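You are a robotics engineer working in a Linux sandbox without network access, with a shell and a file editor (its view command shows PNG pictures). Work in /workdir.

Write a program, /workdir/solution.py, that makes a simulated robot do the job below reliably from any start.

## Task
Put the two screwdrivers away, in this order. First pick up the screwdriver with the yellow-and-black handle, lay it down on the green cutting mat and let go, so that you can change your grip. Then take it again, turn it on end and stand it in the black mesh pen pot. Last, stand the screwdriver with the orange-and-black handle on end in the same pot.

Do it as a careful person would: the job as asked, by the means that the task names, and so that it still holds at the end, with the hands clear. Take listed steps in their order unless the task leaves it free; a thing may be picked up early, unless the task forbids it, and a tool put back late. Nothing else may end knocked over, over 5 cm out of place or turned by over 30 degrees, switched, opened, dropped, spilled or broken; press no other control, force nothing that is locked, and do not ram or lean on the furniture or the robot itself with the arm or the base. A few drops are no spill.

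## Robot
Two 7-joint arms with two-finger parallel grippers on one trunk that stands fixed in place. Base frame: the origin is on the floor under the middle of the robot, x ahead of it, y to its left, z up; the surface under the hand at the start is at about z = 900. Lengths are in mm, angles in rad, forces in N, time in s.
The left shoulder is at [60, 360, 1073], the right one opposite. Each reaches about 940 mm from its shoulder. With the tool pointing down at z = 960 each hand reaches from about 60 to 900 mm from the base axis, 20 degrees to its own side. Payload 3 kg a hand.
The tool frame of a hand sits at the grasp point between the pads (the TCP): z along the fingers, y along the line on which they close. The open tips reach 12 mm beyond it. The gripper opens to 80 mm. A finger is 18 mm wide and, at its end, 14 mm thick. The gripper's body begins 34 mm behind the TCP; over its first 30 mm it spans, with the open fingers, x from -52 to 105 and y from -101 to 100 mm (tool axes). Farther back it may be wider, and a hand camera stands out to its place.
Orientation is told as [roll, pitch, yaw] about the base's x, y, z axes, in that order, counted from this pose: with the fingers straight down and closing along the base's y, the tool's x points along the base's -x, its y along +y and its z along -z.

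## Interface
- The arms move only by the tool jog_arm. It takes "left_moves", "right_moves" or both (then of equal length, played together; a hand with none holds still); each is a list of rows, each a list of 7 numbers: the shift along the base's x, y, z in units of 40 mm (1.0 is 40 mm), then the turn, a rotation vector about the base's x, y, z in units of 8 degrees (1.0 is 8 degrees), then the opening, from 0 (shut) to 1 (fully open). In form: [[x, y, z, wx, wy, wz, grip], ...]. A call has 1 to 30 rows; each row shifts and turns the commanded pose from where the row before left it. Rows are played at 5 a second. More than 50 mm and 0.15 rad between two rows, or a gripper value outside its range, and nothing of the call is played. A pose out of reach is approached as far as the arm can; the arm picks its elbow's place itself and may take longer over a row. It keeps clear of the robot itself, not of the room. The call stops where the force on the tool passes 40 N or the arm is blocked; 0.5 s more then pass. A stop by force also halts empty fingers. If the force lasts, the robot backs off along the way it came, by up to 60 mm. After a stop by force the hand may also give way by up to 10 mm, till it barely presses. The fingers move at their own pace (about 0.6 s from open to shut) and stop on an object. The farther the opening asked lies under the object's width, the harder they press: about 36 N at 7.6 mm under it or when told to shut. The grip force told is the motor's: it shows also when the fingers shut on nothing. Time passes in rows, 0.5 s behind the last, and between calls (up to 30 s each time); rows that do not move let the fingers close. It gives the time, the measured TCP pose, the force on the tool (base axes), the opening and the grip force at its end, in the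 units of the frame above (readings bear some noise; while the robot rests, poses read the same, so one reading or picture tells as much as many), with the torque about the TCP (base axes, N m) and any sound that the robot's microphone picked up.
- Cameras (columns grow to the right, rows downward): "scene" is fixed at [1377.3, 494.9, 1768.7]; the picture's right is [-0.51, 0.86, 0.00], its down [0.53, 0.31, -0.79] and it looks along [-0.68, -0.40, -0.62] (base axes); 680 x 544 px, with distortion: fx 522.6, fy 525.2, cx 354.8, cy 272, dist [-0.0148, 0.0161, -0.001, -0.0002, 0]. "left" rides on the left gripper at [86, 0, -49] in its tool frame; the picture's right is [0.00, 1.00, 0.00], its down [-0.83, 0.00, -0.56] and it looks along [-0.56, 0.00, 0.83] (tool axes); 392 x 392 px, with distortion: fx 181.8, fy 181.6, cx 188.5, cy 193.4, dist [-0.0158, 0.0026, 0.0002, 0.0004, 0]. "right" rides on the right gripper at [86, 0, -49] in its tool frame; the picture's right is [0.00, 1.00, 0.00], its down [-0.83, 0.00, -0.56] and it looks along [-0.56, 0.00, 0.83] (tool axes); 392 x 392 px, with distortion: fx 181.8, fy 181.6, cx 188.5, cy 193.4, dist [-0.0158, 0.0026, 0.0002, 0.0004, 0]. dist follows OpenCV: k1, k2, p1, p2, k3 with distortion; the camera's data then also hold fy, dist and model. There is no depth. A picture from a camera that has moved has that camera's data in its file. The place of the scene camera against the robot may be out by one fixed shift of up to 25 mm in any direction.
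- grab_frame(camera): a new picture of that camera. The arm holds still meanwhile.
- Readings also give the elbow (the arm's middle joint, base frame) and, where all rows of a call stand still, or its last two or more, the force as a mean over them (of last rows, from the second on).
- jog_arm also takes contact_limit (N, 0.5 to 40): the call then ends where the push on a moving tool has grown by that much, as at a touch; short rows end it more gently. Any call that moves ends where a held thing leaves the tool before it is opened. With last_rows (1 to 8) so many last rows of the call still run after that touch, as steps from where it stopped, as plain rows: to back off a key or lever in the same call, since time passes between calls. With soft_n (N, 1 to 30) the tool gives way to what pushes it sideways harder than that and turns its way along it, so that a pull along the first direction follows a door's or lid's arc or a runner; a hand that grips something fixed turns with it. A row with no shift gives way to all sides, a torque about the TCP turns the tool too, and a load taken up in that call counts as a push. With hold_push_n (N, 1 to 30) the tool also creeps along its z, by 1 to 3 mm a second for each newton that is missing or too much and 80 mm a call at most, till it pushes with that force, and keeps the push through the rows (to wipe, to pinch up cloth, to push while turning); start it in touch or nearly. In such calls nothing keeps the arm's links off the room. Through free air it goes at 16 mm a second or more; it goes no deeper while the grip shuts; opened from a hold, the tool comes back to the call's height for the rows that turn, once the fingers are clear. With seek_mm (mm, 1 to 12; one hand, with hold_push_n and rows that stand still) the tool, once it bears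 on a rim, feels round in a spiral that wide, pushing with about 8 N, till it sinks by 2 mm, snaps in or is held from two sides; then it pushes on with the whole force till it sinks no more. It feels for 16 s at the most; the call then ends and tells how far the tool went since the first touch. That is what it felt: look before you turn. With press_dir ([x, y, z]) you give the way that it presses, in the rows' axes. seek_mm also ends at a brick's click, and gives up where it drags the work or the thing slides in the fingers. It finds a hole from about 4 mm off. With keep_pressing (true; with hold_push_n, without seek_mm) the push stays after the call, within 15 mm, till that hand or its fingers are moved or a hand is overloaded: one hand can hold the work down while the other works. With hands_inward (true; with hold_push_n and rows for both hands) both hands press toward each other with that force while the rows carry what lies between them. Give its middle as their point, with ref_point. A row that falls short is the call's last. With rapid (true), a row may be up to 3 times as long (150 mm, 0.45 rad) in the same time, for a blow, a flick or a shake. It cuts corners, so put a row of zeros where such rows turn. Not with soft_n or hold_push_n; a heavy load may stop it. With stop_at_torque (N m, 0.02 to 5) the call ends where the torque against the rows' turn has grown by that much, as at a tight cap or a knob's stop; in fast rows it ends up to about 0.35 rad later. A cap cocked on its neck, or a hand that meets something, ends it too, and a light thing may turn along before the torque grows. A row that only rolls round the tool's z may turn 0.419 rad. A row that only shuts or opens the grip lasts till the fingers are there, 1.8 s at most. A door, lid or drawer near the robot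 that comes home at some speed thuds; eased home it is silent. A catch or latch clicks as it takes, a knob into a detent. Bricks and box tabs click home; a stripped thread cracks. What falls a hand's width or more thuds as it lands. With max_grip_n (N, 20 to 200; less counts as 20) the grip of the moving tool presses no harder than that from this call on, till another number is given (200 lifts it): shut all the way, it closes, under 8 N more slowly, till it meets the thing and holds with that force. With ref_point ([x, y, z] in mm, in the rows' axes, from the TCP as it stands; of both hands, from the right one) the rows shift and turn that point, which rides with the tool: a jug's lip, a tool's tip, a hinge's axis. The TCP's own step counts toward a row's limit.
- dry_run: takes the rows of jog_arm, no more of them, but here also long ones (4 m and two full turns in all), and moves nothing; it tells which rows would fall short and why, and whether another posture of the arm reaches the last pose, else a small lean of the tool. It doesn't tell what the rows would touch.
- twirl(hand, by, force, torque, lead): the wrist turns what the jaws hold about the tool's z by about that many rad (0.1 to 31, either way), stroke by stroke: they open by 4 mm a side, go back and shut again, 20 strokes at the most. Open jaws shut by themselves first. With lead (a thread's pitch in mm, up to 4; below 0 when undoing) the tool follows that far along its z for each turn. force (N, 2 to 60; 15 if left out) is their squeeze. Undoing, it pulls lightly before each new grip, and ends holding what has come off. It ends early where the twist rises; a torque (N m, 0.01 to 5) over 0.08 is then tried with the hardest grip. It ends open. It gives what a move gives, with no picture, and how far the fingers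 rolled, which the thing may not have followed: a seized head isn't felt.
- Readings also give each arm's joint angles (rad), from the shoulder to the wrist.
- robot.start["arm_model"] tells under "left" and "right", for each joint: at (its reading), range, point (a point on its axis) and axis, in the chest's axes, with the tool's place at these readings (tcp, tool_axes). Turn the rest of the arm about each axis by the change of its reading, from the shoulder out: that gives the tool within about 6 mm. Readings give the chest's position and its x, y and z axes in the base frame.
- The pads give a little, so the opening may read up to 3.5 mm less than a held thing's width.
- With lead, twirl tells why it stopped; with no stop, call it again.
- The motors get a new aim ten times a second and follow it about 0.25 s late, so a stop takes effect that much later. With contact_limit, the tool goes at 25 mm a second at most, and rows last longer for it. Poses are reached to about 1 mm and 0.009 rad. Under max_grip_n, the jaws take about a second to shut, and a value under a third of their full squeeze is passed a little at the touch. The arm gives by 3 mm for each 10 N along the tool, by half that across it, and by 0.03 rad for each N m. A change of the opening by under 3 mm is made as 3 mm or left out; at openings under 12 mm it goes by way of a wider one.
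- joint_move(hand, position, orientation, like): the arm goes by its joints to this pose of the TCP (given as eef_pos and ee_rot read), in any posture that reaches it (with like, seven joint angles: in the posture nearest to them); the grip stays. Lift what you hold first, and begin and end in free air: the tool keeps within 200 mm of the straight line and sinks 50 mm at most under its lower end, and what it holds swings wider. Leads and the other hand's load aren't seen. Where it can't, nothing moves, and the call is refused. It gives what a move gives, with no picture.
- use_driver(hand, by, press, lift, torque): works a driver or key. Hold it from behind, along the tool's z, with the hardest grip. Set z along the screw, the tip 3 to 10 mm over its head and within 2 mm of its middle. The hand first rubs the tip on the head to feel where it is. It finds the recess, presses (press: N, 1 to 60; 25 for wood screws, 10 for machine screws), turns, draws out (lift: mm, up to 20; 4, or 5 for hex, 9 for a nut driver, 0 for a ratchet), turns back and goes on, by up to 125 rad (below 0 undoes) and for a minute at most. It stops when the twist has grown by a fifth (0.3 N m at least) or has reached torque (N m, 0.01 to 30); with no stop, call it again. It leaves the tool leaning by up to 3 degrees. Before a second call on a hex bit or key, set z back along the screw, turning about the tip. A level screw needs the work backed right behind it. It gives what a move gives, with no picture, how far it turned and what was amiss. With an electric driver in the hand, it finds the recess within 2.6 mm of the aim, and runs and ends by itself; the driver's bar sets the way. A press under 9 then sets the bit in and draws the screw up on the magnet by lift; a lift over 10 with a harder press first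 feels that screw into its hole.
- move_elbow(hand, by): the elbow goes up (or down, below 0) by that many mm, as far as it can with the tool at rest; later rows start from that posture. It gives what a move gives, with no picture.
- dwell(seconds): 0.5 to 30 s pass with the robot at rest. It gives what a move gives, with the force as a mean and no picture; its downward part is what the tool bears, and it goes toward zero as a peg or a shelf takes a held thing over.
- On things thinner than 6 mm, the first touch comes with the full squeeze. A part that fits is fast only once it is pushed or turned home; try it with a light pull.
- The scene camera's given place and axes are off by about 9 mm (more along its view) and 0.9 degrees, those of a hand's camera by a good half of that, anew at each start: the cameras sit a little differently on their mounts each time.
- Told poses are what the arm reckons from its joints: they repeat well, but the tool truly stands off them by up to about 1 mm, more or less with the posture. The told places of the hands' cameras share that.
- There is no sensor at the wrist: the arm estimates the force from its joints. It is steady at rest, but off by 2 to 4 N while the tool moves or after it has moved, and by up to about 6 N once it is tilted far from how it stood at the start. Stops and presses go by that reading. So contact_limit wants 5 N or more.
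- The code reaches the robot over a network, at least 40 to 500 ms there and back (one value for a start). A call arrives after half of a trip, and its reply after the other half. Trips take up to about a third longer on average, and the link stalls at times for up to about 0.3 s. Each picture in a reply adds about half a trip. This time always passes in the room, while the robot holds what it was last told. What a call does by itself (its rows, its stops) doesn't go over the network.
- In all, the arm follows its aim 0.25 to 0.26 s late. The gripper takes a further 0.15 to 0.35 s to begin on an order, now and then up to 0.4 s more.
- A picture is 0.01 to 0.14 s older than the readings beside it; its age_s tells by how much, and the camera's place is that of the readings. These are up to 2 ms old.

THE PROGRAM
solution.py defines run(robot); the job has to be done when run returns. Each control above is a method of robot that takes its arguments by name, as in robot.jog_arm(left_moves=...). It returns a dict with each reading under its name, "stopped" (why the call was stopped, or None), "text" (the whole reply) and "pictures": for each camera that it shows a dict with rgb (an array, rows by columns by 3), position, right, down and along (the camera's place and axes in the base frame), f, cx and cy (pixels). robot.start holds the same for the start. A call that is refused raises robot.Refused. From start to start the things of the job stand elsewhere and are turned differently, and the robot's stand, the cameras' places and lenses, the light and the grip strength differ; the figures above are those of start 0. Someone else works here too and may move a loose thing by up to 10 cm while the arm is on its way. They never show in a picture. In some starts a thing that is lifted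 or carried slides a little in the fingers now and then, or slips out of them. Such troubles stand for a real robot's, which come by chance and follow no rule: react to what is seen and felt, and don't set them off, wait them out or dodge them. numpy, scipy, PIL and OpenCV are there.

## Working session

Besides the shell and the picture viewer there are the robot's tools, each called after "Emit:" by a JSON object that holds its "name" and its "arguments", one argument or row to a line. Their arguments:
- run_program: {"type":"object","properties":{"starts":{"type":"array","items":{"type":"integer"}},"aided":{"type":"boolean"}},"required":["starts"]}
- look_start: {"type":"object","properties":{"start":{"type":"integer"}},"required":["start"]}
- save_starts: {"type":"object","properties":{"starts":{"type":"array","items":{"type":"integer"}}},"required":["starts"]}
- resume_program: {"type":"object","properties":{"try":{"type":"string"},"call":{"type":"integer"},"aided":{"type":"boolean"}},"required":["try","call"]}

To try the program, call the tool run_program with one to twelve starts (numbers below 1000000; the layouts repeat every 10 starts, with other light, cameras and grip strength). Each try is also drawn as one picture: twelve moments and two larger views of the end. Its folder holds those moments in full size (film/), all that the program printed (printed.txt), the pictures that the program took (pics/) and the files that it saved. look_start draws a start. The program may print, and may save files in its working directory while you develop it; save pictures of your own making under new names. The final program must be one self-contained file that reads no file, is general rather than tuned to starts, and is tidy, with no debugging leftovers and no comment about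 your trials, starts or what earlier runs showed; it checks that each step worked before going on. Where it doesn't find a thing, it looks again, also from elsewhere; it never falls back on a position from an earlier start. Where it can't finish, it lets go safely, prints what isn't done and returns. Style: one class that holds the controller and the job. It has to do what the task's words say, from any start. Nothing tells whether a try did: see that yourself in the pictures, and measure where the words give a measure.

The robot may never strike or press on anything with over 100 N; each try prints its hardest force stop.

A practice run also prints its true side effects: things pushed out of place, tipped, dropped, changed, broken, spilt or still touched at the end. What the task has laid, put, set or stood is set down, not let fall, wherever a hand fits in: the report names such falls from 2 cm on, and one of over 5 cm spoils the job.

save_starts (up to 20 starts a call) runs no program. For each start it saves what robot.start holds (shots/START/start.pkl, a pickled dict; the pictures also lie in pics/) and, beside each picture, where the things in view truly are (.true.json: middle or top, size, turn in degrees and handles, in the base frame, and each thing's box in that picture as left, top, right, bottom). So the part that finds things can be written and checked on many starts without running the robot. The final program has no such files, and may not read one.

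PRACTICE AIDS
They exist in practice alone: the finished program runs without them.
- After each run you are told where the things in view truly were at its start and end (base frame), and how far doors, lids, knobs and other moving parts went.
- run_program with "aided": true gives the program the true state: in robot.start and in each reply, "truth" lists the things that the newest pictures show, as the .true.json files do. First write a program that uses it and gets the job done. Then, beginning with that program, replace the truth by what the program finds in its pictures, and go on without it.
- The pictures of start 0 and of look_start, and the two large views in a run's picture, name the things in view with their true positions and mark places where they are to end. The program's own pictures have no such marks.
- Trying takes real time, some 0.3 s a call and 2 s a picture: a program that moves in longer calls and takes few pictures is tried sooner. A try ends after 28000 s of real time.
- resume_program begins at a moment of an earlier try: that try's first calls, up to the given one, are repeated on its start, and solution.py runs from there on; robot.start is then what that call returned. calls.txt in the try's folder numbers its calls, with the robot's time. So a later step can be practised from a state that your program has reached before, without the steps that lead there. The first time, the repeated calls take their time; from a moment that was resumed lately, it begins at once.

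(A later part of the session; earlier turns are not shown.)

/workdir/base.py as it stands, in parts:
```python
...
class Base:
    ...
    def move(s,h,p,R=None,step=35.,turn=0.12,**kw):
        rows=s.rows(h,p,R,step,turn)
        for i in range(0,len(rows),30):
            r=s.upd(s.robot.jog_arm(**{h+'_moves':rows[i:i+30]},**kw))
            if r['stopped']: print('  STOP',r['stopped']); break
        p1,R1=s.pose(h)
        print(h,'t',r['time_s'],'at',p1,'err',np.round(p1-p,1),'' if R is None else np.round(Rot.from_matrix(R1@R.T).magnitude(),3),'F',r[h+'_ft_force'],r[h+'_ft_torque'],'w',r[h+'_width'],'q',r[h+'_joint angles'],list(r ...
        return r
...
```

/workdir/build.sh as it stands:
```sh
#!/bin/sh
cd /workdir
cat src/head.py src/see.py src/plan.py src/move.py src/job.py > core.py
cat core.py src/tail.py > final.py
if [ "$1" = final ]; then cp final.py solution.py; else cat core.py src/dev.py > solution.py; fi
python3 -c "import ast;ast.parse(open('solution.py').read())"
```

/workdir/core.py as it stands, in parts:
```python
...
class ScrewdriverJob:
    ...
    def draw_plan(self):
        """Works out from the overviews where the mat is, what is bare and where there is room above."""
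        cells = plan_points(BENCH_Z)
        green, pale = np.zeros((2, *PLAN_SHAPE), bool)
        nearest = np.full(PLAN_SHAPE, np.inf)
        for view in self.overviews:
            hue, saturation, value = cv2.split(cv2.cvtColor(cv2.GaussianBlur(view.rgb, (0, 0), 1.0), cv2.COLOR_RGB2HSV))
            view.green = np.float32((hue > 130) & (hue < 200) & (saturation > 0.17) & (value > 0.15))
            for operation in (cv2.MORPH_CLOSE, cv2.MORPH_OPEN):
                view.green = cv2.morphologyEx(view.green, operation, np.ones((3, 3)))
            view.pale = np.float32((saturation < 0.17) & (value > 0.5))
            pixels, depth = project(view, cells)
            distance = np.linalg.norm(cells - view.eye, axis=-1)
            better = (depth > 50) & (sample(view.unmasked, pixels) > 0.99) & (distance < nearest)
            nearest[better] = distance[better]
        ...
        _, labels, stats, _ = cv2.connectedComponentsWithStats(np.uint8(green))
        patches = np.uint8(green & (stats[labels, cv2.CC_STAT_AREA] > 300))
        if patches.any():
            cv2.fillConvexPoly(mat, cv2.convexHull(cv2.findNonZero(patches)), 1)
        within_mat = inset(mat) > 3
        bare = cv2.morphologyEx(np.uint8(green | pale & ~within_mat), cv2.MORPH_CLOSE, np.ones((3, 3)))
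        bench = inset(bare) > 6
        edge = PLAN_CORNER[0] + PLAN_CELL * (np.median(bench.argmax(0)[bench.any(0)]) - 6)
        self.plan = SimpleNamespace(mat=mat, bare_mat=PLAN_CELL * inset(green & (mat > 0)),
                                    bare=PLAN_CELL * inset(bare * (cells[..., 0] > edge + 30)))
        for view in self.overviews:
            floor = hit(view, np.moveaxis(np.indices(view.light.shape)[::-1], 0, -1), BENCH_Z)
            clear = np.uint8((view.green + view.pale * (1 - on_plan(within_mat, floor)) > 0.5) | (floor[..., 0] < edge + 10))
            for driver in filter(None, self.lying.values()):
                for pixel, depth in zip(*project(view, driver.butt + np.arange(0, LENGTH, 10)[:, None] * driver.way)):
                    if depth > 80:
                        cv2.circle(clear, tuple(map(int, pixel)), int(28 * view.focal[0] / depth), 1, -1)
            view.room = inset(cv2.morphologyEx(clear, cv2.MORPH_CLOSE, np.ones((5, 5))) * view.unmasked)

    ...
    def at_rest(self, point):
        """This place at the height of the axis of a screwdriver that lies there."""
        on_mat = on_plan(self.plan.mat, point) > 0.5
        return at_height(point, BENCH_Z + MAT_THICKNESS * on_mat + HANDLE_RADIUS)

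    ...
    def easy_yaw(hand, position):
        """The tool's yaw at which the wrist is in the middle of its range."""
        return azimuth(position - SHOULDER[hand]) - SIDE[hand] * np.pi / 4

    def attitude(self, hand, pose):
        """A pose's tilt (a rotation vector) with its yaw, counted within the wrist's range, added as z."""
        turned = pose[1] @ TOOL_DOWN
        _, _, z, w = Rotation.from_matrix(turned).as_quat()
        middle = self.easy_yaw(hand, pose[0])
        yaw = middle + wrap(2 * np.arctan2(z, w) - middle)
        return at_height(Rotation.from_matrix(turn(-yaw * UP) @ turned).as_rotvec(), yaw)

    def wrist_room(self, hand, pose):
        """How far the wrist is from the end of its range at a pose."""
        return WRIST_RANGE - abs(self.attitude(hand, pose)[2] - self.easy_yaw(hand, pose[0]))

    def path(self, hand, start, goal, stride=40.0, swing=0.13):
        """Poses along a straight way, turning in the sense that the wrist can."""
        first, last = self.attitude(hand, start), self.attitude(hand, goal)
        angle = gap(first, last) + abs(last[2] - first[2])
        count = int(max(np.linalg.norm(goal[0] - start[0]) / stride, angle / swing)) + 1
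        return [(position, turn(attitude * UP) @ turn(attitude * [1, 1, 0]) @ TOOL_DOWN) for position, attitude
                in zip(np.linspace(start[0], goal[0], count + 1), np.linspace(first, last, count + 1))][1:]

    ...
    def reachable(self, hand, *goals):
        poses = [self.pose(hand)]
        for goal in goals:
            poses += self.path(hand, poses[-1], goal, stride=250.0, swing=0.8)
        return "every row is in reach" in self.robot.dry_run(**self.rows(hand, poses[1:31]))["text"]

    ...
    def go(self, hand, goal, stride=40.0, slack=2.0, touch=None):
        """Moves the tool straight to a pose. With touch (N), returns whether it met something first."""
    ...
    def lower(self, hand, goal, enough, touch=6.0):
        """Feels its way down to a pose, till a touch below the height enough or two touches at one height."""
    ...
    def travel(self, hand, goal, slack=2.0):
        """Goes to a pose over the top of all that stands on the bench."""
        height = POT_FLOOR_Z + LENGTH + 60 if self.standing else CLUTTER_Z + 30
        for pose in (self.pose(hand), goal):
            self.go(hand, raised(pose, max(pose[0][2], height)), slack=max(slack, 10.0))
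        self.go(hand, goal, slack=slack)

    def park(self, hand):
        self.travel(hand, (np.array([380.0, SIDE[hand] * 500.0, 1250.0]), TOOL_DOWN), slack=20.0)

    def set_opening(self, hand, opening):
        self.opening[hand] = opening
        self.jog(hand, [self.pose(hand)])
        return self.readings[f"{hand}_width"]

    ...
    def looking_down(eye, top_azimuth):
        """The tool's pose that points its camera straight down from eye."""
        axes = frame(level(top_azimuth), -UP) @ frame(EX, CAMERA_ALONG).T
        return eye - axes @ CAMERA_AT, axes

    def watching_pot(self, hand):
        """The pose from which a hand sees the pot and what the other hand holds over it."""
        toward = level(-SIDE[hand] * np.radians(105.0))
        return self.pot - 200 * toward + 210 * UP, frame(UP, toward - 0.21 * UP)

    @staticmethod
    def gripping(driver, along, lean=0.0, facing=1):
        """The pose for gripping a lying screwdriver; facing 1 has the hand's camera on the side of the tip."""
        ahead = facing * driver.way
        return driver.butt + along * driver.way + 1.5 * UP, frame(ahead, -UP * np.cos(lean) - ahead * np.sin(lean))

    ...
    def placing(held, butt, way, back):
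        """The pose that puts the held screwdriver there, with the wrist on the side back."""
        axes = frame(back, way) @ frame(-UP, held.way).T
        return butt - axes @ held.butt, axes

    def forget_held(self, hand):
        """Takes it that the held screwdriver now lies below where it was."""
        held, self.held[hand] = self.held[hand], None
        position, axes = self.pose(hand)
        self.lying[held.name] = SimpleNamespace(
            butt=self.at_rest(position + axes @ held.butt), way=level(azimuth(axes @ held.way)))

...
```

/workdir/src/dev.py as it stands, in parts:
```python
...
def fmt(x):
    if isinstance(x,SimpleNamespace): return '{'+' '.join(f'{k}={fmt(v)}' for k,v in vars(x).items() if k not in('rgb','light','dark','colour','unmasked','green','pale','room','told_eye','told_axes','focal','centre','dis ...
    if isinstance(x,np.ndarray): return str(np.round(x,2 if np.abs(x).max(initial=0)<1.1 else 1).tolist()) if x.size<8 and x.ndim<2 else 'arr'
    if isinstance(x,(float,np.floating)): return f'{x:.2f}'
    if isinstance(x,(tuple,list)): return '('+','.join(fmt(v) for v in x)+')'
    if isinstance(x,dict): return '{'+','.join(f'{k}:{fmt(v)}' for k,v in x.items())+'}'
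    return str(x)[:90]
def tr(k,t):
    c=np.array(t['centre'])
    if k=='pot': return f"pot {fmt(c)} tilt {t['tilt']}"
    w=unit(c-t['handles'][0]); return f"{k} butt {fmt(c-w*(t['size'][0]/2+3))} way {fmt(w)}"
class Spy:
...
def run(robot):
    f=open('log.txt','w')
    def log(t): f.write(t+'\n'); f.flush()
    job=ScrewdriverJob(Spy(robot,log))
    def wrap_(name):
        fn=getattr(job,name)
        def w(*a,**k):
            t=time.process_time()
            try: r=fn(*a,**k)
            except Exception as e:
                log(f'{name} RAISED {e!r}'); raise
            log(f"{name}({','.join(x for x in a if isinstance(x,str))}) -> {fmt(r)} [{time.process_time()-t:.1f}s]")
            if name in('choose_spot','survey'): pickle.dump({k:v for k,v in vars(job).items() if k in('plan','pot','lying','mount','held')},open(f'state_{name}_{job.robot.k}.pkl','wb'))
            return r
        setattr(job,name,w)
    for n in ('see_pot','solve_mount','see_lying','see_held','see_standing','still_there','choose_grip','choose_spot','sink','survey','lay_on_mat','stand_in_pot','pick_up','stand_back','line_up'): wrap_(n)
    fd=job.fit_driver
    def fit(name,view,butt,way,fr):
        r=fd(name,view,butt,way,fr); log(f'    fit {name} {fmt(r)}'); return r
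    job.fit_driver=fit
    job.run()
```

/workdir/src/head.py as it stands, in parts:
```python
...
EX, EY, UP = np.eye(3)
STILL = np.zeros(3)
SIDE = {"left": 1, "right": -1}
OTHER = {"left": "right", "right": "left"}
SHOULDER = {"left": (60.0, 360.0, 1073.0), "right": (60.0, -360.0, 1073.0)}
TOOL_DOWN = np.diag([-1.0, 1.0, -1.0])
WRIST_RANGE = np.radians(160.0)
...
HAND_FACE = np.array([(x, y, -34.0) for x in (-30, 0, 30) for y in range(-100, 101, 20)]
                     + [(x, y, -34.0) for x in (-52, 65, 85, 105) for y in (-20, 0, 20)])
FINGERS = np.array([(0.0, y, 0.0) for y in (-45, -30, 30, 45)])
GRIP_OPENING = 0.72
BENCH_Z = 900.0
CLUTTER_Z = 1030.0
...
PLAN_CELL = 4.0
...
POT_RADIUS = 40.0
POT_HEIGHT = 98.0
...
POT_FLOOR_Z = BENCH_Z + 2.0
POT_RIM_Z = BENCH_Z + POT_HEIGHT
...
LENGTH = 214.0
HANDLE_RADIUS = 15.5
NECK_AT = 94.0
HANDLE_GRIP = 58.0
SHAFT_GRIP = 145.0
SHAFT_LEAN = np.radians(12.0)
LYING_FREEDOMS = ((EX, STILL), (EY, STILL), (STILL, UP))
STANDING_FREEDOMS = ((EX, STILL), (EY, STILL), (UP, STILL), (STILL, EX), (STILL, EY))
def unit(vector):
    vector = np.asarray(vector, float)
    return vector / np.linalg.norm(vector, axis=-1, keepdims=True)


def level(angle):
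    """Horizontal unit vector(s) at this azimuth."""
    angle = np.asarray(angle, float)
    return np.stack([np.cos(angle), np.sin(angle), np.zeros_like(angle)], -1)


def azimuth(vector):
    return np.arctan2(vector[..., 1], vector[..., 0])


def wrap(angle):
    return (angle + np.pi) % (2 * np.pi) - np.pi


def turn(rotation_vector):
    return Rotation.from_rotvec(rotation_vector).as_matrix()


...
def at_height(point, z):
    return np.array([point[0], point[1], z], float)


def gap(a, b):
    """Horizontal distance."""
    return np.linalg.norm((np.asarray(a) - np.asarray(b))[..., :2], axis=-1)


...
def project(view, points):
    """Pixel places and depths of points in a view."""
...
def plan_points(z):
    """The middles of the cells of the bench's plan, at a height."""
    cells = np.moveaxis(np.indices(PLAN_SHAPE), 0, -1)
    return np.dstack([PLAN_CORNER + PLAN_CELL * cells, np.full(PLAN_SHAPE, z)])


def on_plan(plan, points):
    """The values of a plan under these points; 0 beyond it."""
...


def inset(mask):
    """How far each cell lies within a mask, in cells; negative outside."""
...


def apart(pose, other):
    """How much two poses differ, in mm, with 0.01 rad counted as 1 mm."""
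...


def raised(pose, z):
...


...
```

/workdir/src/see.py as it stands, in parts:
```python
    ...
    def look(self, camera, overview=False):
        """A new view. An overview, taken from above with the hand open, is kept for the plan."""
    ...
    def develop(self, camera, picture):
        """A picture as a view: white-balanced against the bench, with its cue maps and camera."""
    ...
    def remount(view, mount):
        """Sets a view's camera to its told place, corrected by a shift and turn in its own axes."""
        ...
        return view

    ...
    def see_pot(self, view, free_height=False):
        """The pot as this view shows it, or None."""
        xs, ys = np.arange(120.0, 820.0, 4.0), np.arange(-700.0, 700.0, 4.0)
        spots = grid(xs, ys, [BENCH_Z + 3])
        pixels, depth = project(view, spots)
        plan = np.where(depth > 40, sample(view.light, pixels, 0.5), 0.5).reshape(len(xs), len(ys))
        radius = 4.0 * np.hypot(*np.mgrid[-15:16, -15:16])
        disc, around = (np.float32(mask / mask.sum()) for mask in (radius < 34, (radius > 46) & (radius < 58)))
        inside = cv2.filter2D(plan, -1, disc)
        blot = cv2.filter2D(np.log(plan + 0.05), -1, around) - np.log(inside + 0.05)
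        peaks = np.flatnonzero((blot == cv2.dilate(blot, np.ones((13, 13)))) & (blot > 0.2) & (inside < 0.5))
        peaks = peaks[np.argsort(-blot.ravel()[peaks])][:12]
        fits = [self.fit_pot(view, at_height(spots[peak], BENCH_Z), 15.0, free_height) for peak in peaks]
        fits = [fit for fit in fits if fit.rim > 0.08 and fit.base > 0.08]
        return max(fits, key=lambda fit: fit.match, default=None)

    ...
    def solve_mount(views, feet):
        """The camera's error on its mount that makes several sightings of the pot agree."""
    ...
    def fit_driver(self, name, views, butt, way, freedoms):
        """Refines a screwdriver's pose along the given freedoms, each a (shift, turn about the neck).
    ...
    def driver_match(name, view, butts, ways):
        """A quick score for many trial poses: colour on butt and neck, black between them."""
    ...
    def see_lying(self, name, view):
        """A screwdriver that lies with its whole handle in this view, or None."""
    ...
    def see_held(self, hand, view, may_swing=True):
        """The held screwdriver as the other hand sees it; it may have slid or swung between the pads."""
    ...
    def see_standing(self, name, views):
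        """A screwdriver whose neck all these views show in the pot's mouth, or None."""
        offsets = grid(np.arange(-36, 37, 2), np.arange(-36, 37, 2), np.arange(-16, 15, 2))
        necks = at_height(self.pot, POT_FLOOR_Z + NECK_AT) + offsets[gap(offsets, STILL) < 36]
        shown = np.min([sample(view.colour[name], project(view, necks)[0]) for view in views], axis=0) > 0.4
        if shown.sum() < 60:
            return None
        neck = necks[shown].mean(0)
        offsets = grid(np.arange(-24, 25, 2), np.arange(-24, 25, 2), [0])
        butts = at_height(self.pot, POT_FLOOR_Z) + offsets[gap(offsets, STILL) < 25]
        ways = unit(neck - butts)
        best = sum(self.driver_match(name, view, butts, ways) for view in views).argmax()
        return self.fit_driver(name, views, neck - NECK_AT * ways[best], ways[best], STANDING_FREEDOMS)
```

```bash
cd /workdir && python3 - <<'EOF'
s=open('src/head.py').read()
s=s.replace("    return vector / np.linalg.norm(vector, axis=-1, keepdims=True)","    return vector / np.maximum(np.linalg.norm(vector, axis=-1, keepdims=True), 1e-9)")
s=s.replace('''HANDLE_GRIP = 58.0
SHAFT_GRIP = 145.0
SHAFT_LEAN = np.radians(12.0)
''','''
# A grip is (distance from the butt, lean of the wrist toward the hand's camera, facing), best first.
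# Facing 1 has the camera on the side of the tip. Only the shaft grips serve to stand a screwdriver.
SHAFT_GRIPS = ((145.0, 0.21, 1), (133.0, 0.1, 1), (160.0, 0.21, 1))
CARRYING_GRIPS = (*((along, 0.0, facing) for along in (58.0, 40.0, 70.0) for facing in (1, -1)),
                  (30.0, -0.42, 1), (70.0, -0.42, -1), (145.0, 0.21, 1), (160.0, -0.21, -1))
''')
open('src/head.py','w').write(s)

s=open('src/plan.py').read()
s=s.replace("self.plan = SimpleNamespace(mat=mat, bare_mat=PLAN_CELL * inset(green & (mat > 0)),\n                                    bare=PLAN_CELL * inset(bare * (cells[..., 0] > edge + 30)))",
"self.plan = SimpleNamespace(\n            views=list(self.overviews), mat=mat, bare_mat=PLAN_CELL * inset(green & (mat > 0)),\n            bare=PLAN_CELL * inset(bare * (cells[..., 0] > edge + 30)))")
s=s.replace("""        for view in self.overviews:
            pixels, depth = project(view, points)""","""        for view in self.plan.views:
            pixels, depth = project(view, points)""")
open('src/plan.py','w').write(s)

s=open('src/see.py').read()
s=s.replace('''        fits = [fit for fit in fits if fit.rim > 0.08 and fit.base > 0.08]
''','''        fits = [fit for fit in fits if min(fit.rim, fit.base) > 0.06
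                and fit.match > (0.3 if self.pot is not None and gap(fit.foot, self.pot) < 15 else 0.45)]
''')
s=s.replace('''        """The pot as this view shows it, or None."""''','''        """The pot as this view shows it, or None. Where it was last seen, a weaker match will do."""''')
s=s.replace('''        """A screwdriver whose neck all these views show in the pot's mouth, or None."""''','''        """A screwdriver whose neck all these views show in the pot's mouth, its butt told from the pot's foot; or None."""''')
s=s.replace('''        return self.fit_driver(name, views, neck - NECK_AT * ways[best], ways[best], STANDING_FREEDOMS)
''','''        fit = self.fit_driver(name, views, neck - NECK_AT * ways[best], ways[best], STANDING_FREEDOMS)
        fit.butt = fit.butt - self.pot
        return fit
''')
open('src/see.py','w').write(s)

s=open('src/move.py').read()
s=s.replace('''    def gripping(driver, along, lean=0.0, facing=1):
        """The pose for gripping a lying screwdriver; facing 1 has the hand's camera on the side of the tip."""''','''    def gripping(driver, along, lean, facing):
        """The pose for a grip on a lying screwdriver."""''')
open('src/move.py','w').write(s)
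EOF
cat > src/job.py <<'EOF'

    # ------------------------------------------------------------------ finding things

    def sweep(self):
        """Yields new views of the bench: from above with each free hand, from the room, then from more places."""
        places = [(True, 300.0), None, (False, 300.0), (True, 80.0), (False, 40.0), (True, 560.0), (False, 560.0)]
        for place in places:
            if place is None:
                yield self.look("scene")
                continue
            for hand in SIDE:
                if not self.held[hand]:
                    near, y = place[0], SIDE[hand] * place[1]
                    self.park(OTHER[hand])
                    self.travel(hand, self.looking_down(np.array([470.0, y, 1330.0]), np.pi) if near
                                else (np.array([640.0, y, 1220.0]), TOOL_DOWN), slack=40.0)
                    yield self.look(hand, overview=True)

    def find_pot(self, views):
        pot = next(filter(None, map(self.see_pot, views)), None)
        if not pot:
            raise RuntimeError("the pot was not found")
        self.pot = pot.foot

    def watch_pot(self, hand):
        """Looks at the pot from the hand's side, notes where it stands and returns the view."""
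        if apart(self.pose(hand), self.watching_pot(hand)) > 25:
            self.travel(hand, self.watching_pot(hand), slack=20.0)
        view = self.look(hand)
        self.find_pot([view])
        return view

    def over_pot(self, hand, top):
        """A pose in reach from which a hand looks down on the pot, with the picture's top at this azimuth."""
        toward = unit(at_height(SHOULDER[hand] - self.pot, 0.0))
        poses = [self.looking_down(self.pot + 300 * UP + shift * toward, top) for shift in (0, 40, 80, 120)]
        return next((pose for pose in poses if self.reachable(hand, pose)), poses[-1])

    def calibrate(self, hand):
        """Finds how a hand's camera sits on its mount, by looking at the pot from three sides."""
        self.park(OTHER[hand])
        for _ in range(3):
            views, feet = [], []
            for top in (125.0, -115.0, None):
                self.travel(hand, self.over_pot(hand, SIDE[hand] * np.radians(top)) if top
                            else self.watching_pot(hand), slack=30.0)
                views.append(self.look(hand, overview=True))
                pot = self.see_pot(views[-1], free_height=True)
                if not pot:
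                    self.find_pot(self.sweep())
                    break
                feet.append(pot.foot)
                self.pot = at_height(pot.foot, BENCH_Z)
            else:
                mount, foot, miss = self.solve_mount(views, feet)
                if miss < 2.5:
                    self.mount[hand], self.pot = mount, foot
                    for view in self.overviews:
                        self.remount(view, self.mount[view.camera])
                    return
        raise RuntimeError(f"the {hand} camera's sightings of the pot do not agree")

    def survey(self):
        """Looks the bench over, finds the pot and the screwdrivers and calibrates both hands' cameras."""
        sweep = self.sweep()
        views = [next(sweep), next(sweep)]
        self.find_pot(chain(views, sweep))
        for hand in ("right", "left"):
            self.calibrate(hand)
        self.draw_plan()
        for name in HUES:
            fits = filter(None, (self.see_lying(name, view) for view in self.overviews))
            self.lying[name] = max(fits, key=lambda fit: fit.match + fit.black, default=None)

    def overlook(self, name, guess):
        """Looks down on the place where a screwdriver should lie. Returns the hand over it, or None if it isn't seen."""
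        for _ in range(3):
            middle = guess.butt + LENGTH / 2 * guess.way
            hand = "left" if middle[1] > 0 else "right"
            poses = [raised(self.gripping(guess, LENGTH / 2, 0.0, facing), BENCH_Z + 220) for facing in (1, -1)]
            self.park(OTHER[hand])
            self.travel(hand, poses[0] if self.wrist_room(hand, poses[0]) > 0 else poses[1], slack=25.0)
            view = self.look(hand, overview=True)
            self.lying[name] = seen = self.see_lying(name, view)
            pot = self.see_pot(view)
            if pot and gap(pot.foot, self.pot) > 15:
                self.pot = pot.foot
            self.draw_plan()
            if not seen:
                return None
            if gap(seen.butt, guess.butt) < 40 and seen.way @ guess.way > 0.9:
                return hand
            guess = seen
        return None

    def find(self, name):
        """Finds a lying screwdriver, where it was last seen or anywhere else. Returns the hand that is over it."""
        for guess in chain([self.lying[name]], (self.see_lying(name, view) for view in self.sweep())):
            hand = guess and self.overlook(name, guess)
            if hand:
                return hand
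        raise RuntimeError(f"the {name} screwdriver was not found")

    # ------------------------------------------------------------------ picking up and laying down

    def choose_grip(self, hand, name, grips, least_room):
        """The one of these grips that is in reach and leaves the hand the most room; None if none will do."""
        rated = []
        for rank, grip in enumerate(grips):
            pose = self.gripping(self.lying[name], *grip)
            outline = pose[0] + HAND_FACE @ pose[1].T
            if self.wrist_room(hand, pose) > 0 and gap(outline, self.pot).min() > POT_RADIUS + 4:
                rated.append((min(self.room(outline).min(), 15.0) - 2 * rank, grip, pose))
        for room, grip, pose in sorted(rated, key=lambda option: -option[0]):
            if room > least_room and self.reachable(hand, raised(pose, pose[0][2] + 80), pose):
                return grip
        return None

    def still_there(self, name, hand, grip, tolerance):
        """Looks at a screwdriver from close by. Returns its pose if the place to grip it has not moved."""
        last = self.lying[name]
        seen = self.fit_driver(name, [self.look(hand)], last.butt, last.way, LYING_FREEDOMS)
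        shift = self.gripping(seen, *grip)[0] - self.gripping(last, *grip)[0]
        return seen if seen.match > 0.35 and np.linalg.norm(shift - 0.4 * (shift @ last.way) * last.way) < tolerance else None

    def close_on(self, hand, name, driver, grip):
        """Shuts the hand on a screwdriver and returns whether the opening shows that it holds it."""
        width, along = self.set_opening(hand, 0.0), grip[0]
        if not (3.0 < width < 9.0 if along > NECK_AT else 22.0 < width < 40.0):
            self.set_opening(hand, GRIP_OPENING)
            return False
        position, axes = self.pose(hand)
        way = unit(axes.T @ driver.way * [1, 0, 1])
        gripped = axes.T @ (driver.butt + along * driver.way - position) * [1, 0, 1]
        self.held[hand] = SimpleNamespace(name=name, butt=gripped - along * way, way=way, grip=grip)
        return True

    def pick_up(self, name, to_stand):
        """Grips a lying screwdriver, with a shaft grip if it is to stand and there is room. Returns the hand."""
        for _ in range(5):
            hand = self.find(name)
            grip = (to_stand and self.choose_grip(hand, name, SHAFT_GRIPS, -25.0)
                    or self.choose_grip(hand, name, CARRYING_GRIPS, -np.inf))
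            if not grip:
                raise RuntimeError(f"there is no room for the hand at the {name} screwdriver")
            pose = self.gripping(self.lying[name], *grip)
            if apart(self.pose(hand), (self.pose(hand)[0], pose[1])) > 50:
                self.travel(hand, raised(pose, BENCH_Z + 220), slack=10.0)
            self.opening[hand] = GRIP_OPENING
            self.go(hand, raised(pose, pose[0][2] + 80), stride=25.0)
            seen = self.still_there(name, hand, grip, 15.0)
            if not seen:
                continue
            self.lying[name] = seen
            pose = self.gripping(seen, *grip)
            self.go(hand, raised(pose, pose[0][2] + 70), stride=25.0)
            if (self.lower(hand, pose, pose[0][2] + 4) and self.still_there(name, hand, grip, 10.0)
                    and self.close_on(hand, name, seen, grip)):
                return hand
        raise RuntimeError(f"the {name} screwdriver could not be gripped")

    def choose_spot(self, hand, on_mat):
        """The pose for laying the held screwdriver on bare ground, where the hand can then take it by its shaft."""
        held, here = self.held[hand], self.pose(hand)[0]
        ground = self.plan.bare_mat if on_mat else self.plan.bare
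        room = self.room(plan_points(BENCH_Z + 50))
        cells = plan_points(BENCH_Z + HANDLE_RADIUS)
        butts = cells[::2, ::2][(ground[::2, ::2] > 14) & (SIDE[hand] * cells[::2, ::2, 1] > -60)]
        along, radius = np.arange(0.0, LENGTH + 10, 20.0), np.repeat([20.0, 8.0], 6)
        spots = []
        for way in level(np.radians(np.arange(0, 360, 15))):
            margin = (on_plan(ground, butts[:, None] + along[:, None] * way) - radius).min(1, initial=np.inf)
            places, margin = butts[margin > 0], margin[margin > 0]
            poses = [self.placing(held, STILL, way, UP), self.gripping(SimpleNamespace(butt=STILL, way=way), *SHAFT_GRIPS[0])]
            score = np.minimum(2 * margin, 30.0)
            for offset, axes in poses:
                positions = places + offset
                strain = np.abs(wrap(azimuth(-axes[:, 0]) - self.easy_yaw(hand, positions)))
                score = np.min([score, on_plan(room, positions[:, None] + HAND_FACE @ axes.T).min(1),
                                on_plan(self.plan.bare, positions[:, None] + FINGERS @ axes.T).min(1) * 2 - 10,
                                200 * (WRIST_RANGE - 0.1 - strain), SIDE[hand] * positions[:, 1] - 20,
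                                (gap(positions, SHOULDER[hand]) - 240) / 2, (780 - gap(positions, SHOULDER[hand])) / 2], axis=0)
            swing = abs(self.attitude(hand, (here, poses[0][1]))[2] - self.attitude(hand, self.pose(hand))[2])
            score -= 0.01 * gap(places + poses[0][0], here) + 0.5 * swing
            if len(places):
                spots.append((score.max(), places[score.argmax()], way))
        for score, butt, way in sorted(spots, key=lambda spot: -spot[0])[:8]:
            spot = SimpleNamespace(butt=at_height(butt, self.at_rest(butt + NECK_AT / 2 * way)[2]), way=way)
            pose = self.placing(held, spot.butt, way, UP)
            if score > -45 and self.reachable(hand, raised(pose, CLUTTER_Z), pose, self.gripping(spot, *SHAFT_GRIPS[0])):
                return pose
        raise RuntimeError("no bare place was found to lay the screwdriver on")

    def carry(self, hand, goal):
        """Lifts the held screwdriver and takes it to above a pose, as low as the things on the way allow."""
        held, start = self.held[hand], self.pose(hand)
        body = np.vstack([held.butt + np.linspace(0, LENGTH, 8)[:, None] * held.way, HAND_FACE])
        for height in BENCH_Z + np.array([65.0, 100.0, 150.0, 270.0, 380.0]):
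            way = self.path(hand, raised(start, height), raised(goal, height))
            points = np.array([position + body @ axes.T for position, axes in way]) - 18 * UP
            if points[..., 2].min() > BENCH_Z + 35 and self.room(points).min() > 18:
                break
        self.go(hand, raised(start, height), stride=20.0, slack=5.0)
        self.go(hand, raised(goal, height), stride=25.0)

    def lay_down(self, hand, on_mat):
        """Lays the held screwdriver on a bare place, lets go and lifts the hand."""
        pose = self.choose_spot(hand, on_mat)
        self.carry(hand, pose)
        self.go(hand, raised(pose, min(self.pose(hand)[0][2], pose[0][2] + 90)), stride=20.0)
        if not self.lower(hand, raised(pose, pose[0][2] - 5), pose[0][2] + 6):
            self.lower(hand, raised(pose, pose[0][2] - 5), pose[0][2] + 6, touch=10.0)
        self.forget_held(hand)
        self.set_opening(hand, GRIP_OPENING)
        self.go(hand, raised(self.pose(hand), BENCH_Z + 120), stride=20.0, slack=5.0)

    def lay_on_mat(self, name):
        self.lay_down(self.pick_up(name, to_stand=False), on_mat=True)
        self.find(name)
        driver = self.lying[name]
        if on_plan(self.plan.mat, driver.butt + np.array([[10.0], [LENGTH - 30]]) * driver.way).min() < 0.5:
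            raise RuntimeError(f"the {name} screwdriver does not lie on the mat")
        self.laid_on_mat = True

    # ------------------------------------------------------------------ standing in the pot

    @staticmethod
    def wrist_side(hand):
        """The side of the pot on which a hand is while it holds a screwdriver on end."""
        return level(SIDE[hand] * np.radians(60.0))

    def place_in_pot(self, hand):
        """Where a butt is to stand, from the pot's axis, and the room that a handle has there.

        The first screwdriver stands by the wall across from where the other hand will come; the
        second as far from the first as can be.
        """
        if not self.standing:
            return -17.0 * self.wrist_side(OTHER[hand]), np.inf
        places = 17.5 * level(np.radians(np.arange(0, 360, 5)))
        along = np.arange(10.0, LENGTH, 10.0)
        radius = np.interp(along, [45, 81, 104, 110], [16, 12.5, 12.5, 3])
        axis = np.array([driver.butt + along[:, None] * driver.way for driver in self.standing.values()])
        room = (gap(places[:, None, None], axis) - radius).min((1, 2)) - HANDLE_RADIUS
        return places[room.argmax()], room.max()

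    def check_standing(self, views):
        """Notes which screwdrivers these views, one from each side, show standing in the pot."""
        drivers = {name: self.see_standing(name, views) for name in HUES}
        self.standing = {name: driver for name, driver in drivers.items() if driver}

    def look_into_pot(self):
        self.find_pot(self.sweep())
        self.check_standing([self.watch_pot(hand) for hand in SIDE])

    def bring_to_pot(self, hand):
        """Carries the held screwdriver to beside the pot and turns it on end; the other hand checks the pot."""
        held, back = self.held[hand], self.wrist_side(hand)
        for attempt in range(3):
            pot = self.pot
            upright = self.placing(held, at_height(pot + 105 * back, POT_RIM_Z + 25), UP, back)
            lying = self.placing(held, STILL, -level(SIDE[hand] * np.radians(40.0)), UP)
            self.carry(hand, upright if attempt else (upright[0], lying[1]))
            self.go(hand, upright, stride=20.0)
            view = self.watch_pot(OTHER[hand])
            if gap(self.pot, pot) < 30:
                break
        for name, driver in self.standing.items():
            if self.driver_match(name, view, (self.pot + driver.butt)[None], driver.way[None])[0] < 0.9:
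                raise RuntimeError(f"the {name} screwdriver has shifted in the pot")
        return view

    def line_up(self, hand, view, offset):
        """Brings the held screwdriver upright over its place in the pot, guided by the other hand's camera."""
        held, way = self.held[hand], unit(UP + 0.015 * unit(offset))
        for attempt in range(8):
            seen = self.see_held(hand, view)
            if seen.match < 0.4:
                raise RuntimeError(f"the {held.name} screwdriver is not seen in the hand")
            position, axes = self.pose(hand)
            held.butt, held.way = axes.T @ (seen.butt - position), axes.T @ seen.way
            pot = self.pot
            over = at_height(pot + offset, POT_RIM_Z + 25)
            if max(gap(seen.butt, over), 100 * np.linalg.norm(seen.way - way)) < 1.4 + 0.3 * attempt:
                return
            self.go(hand, self.placing(held, over, way, self.wrist_side(hand)), stride=15.0, slack=0.7)
            view = self.watch_pot(OTHER[hand])
            if gap(self.pot, pot) > 30:
                view = self.bring_to_pot(hand)
        raise RuntimeError(f"the {held.name} screwdriver could not be lined up with the pot")

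    def sink(self, hand):
        """Lowers the held screwdriver into the pot. Returns whether it is seen to stand on the pot's floor."""
        held = self.held[hand]
        position, axes = self.pose(hand)
        seated = POT_FLOOR_Z - (axes @ held.butt)[2]
        goal = at_height(position, seated - 10), axes
        if not self.lower(hand, goal, seated + 6) and self.pose(hand)[0][2] < seated + POT_HEIGHT - 15:
            self.lower(hand, goal, seated + 6, touch=9.0)
        seen = self.see_held(hand, self.watch_pot(OTHER[hand]), may_swing=False)
        return seen.match > 0.2 and gap(seen.butt, self.pot) < POT_RADIUS - 5 and seen.butt[2] < POT_FLOOR_Z + 10

    def comes_out(self, hand, over):
        """Draws the held screwdriver up to a pose again, unless the pot is seen to rise with it."""
        stuck = self.pose(hand)
        self.go(hand, raised(stuck, stuck[0][2] + 20), stride=5.0)
        pot = self.see_pot(self.look(OTHER[hand]), free_height=True)
        if not pot or pot.foot[2] > BENCH_Z + 10:
            self.lower(hand, stuck, stuck[0][2] + 5)
            return False
        self.go(hand, over, stride=10.0)
        return True

    def set_in_pot(self, hand, view):
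        """Stands the screwdriver that is held on end in the pot, lets go, backs off and checks."""
        name, offset = self.held[hand].name, self.place_in_pot(hand)[0]
        for _ in range(3):
            self.line_up(hand, view, offset)
            over = self.pose(hand)
            if self.sink(hand) or not self.comes_out(hand, over):
                break
            view = self.watch_pot(OTHER[hand])
        else:
            raise RuntimeError(f"the {name} screwdriver did not go down into the pot")
        self.held[hand], self.lying[name] = None, None
        self.standing[name] = SimpleNamespace(butt=offset, way=UP)
        for opening in (0.2, 0.45):
            self.set_opening(hand, opening)
        position, axes = self.pose(hand)
        self.go(hand, (position - 100 * axes[:, 2], axes), stride=15.0, slack=5.0)
        self.set_opening(hand, 1.0)
        self.check_standing([self.look(hand), self.watch_pot(OTHER[hand])])
        if name not in self.standing:
            raise RuntimeError(f"the {name} screwdriver is not seen in the pot")

    def stand_in_pot(self, name):
        """Takes a lying screwdriver and stands it in the pot; if only a carrying grip fits, lays it where there is room."""
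        hand = self.pick_up(name, to_stand=True)
        if self.held[hand].grip in SHAFT_GRIPS:
            self.set_in_pot(hand, self.bring_to_pot(hand))
        else:
            self.lay_down(hand, on_mat=False)

    def make_room(self, hand):
        """Takes the screwdriver that leans across the pot by its shaft and stands it by the wall."""
        (name, leaning), = self.standing.items()
        driver, back = SimpleNamespace(butt=self.pot + leaning.butt, way=leaning.way), self.wrist_side(hand)
        along, lean, _ = grip = SHAFT_GRIPS[-1]
        way = turn(lean * EY) @ EX
        position, axes = self.placing(SimpleNamespace(butt=-along * way, way=way), driver.butt, driver.way, back)
        self.opening[hand] = 0.45
        self.go(hand, (position - 70 * axes[:, 2], axes), stride=15.0, slack=5.0)
        self.go(hand, (position, axes), stride=10.0)
        if not self.close_on(hand, name, driver, grip):
            self.go(hand, (position - 100 * axes[:, 2], axes), stride=15.0, slack=5.0)
            raise RuntimeError(f"the {name} screwdriver could not be gripped in the pot")
        self.standing = {}
        for z in (POT_FLOOR_Z + 15, POT_RIM_Z + 25):
            self.go(hand, self.placing(self.held[hand], at_height(self.pot, z), UP, back), stride=8.0)
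        self.set_in_pot(hand, self.watch_pot(OTHER[hand]))

    # ------------------------------------------------------------------ the job

    def stand_back(self):
        """Lays down what a hand still holds and draws both hands back."""
        for hand in sorted(SIDE, key=lambda hand: bool(self.held[hand])):
            if self.held[hand]:
                self.lay_down(hand, on_mat=False)
            if self.opening[hand] < 1.0:
                self.set_opening(hand, 1.0)
            self.park(hand)

    def let_go(self):
        """Lowers what a hand still holds straight down till it rests, and opens the hand."""
        for hand in SIDE:
            with suppress(Exception):
                if self.held[hand]:
                    self.lower(hand, raised(self.pose(hand), BENCH_Z + HANDLE_RADIUS), BENCH_Z + 25)
            self.held[hand] = None
            with suppress(Exception):
                self.set_opening(hand, 1.0)
                self.park(hand)

    def recover(self):
        """After a setback: empties and clears the hands and sees what is in the pot."""
        try:
            self.stand_back()
        except Exception:
            self.let_go()
        if self.laid_on_mat:
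            with suppress(Exception):
                self.look_into_pot()

    def steps_left(self):
        """What is still to do, in order, each as its words and its action."""
        steps = [("look the bench over", self.survey)] if self.plan is None else []
        if not self.laid_on_mat:
            steps.append(("lay the yellow screwdriver on the mat", partial(self.lay_on_mat, "yellow")))
        if len(self.standing) == 1 and self.place_in_pot("left")[1] < -4:
            steps.append(("make room in the pot", partial(self.make_room, "left")))
        return steps + [(f"stand the {name} screwdriver in the pot", partial(self.stand_in_pot, name))
                        for name in HUES if name not in self.standing]

    def run(self):
        self.overviews = [self.develop(hand, self.robot.start["pictures"][hand]) for hand in SIDE]
        for _ in range(24):
            try:
                if self.steps_left():
                    self.steps_left()[0][1]()
                if not self.steps_left():
                    self.stand_back()
                    print("Both screwdrivers stand in the pot.")
                    return
            except Exception as setback:
                print(f"Setback: {setback}.")
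                self.recover()
        self.let_go()
        print("Not done: " + "; ".join(words for words, _ in self.steps_left()) + ".")
EOF
python3 - <<'EOF'
s=open('/workdir/src/dev.py').read()
s=s.replace("log(f'{name} RAISED {e!r}'); raise","log(f'{name} RAISED {e!r}'+('' if isinstance(e,RuntimeError) else traceback.format_exc())); raise")
s=s.replace("'stand_back','line_up')","'stand_back','line_up','make_room','place_in_pot','comes_out','look_into_pot','bring_to_pot','recover')")
s=s.replace("""    job.fit_driver=fit
""","""    job.fit_driver=fit
    dm=job.driver_match
    def match(name,view,butts,ways):
        r=dm(name,view,butts,ways)
        if len(r)==1: log(f'    match {name} {r[0]:.2f}')
        return r
    job.driver_match=match
""")
s=s.replace("""    w=unit(c-t['handles'][0]); return f"{k} butt {fmt(c-w*(t['size'][0]/2+3))} way {fmt(w)}\"""","""    if c[2]>945: return f"{k} centre {fmt(c)}"
    w=level(np.radians(t['yaw'])); return f"{k} butt {fmt(c-w*(t['size'][0]/2+3))} way {fmt(w)}\"""")
open('/workdir/src/dev.py','w').write(s)
EOF
./build.sh; grep -n "HANDLE_GRIP\|SHAFT_GRIP\b\|SHAFT_LEAN\|by_shaft" core.py
```

```text
(no output)
```

```bash
cd /workdir && python3 - <<'EOF'
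s=open('src/job.py').read()
s=s.replace("""        for _ in range(3):
            self.line_up(hand, view, offset)
""","""        for share in (1.0, 0.8, 1.15):
            self.line_up(hand, view, share * offset)
""")
s=s.replace("""        self.go(hand, raised(stuck, stuck[0][2] + 20), stride=5.0)
        pot = self.see_pot(self.look(OTHER[hand]), free_height=True)
        if not pot or pot.foot[2] > BENCH_Z + 10:
            self.lower(hand, stuck, stuck[0][2] + 5)
            return False
""","""        if stuck[0][2] < over[0][2] - 35:
            self.go(hand, raised(stuck, stuck[0][2] + 20), stride=5.0)
            pot = self.see_pot(self.look(OTHER[hand]), free_height=True)
            if not pot or pot.foot[2] > BENCH_Z + 10:
                self.lower(hand, stuck, stuck[0][2] + 5)
                return False
""")
open('src/job.py','w').write(s)
EOF
./build.sh
```

```text
(no output)
```

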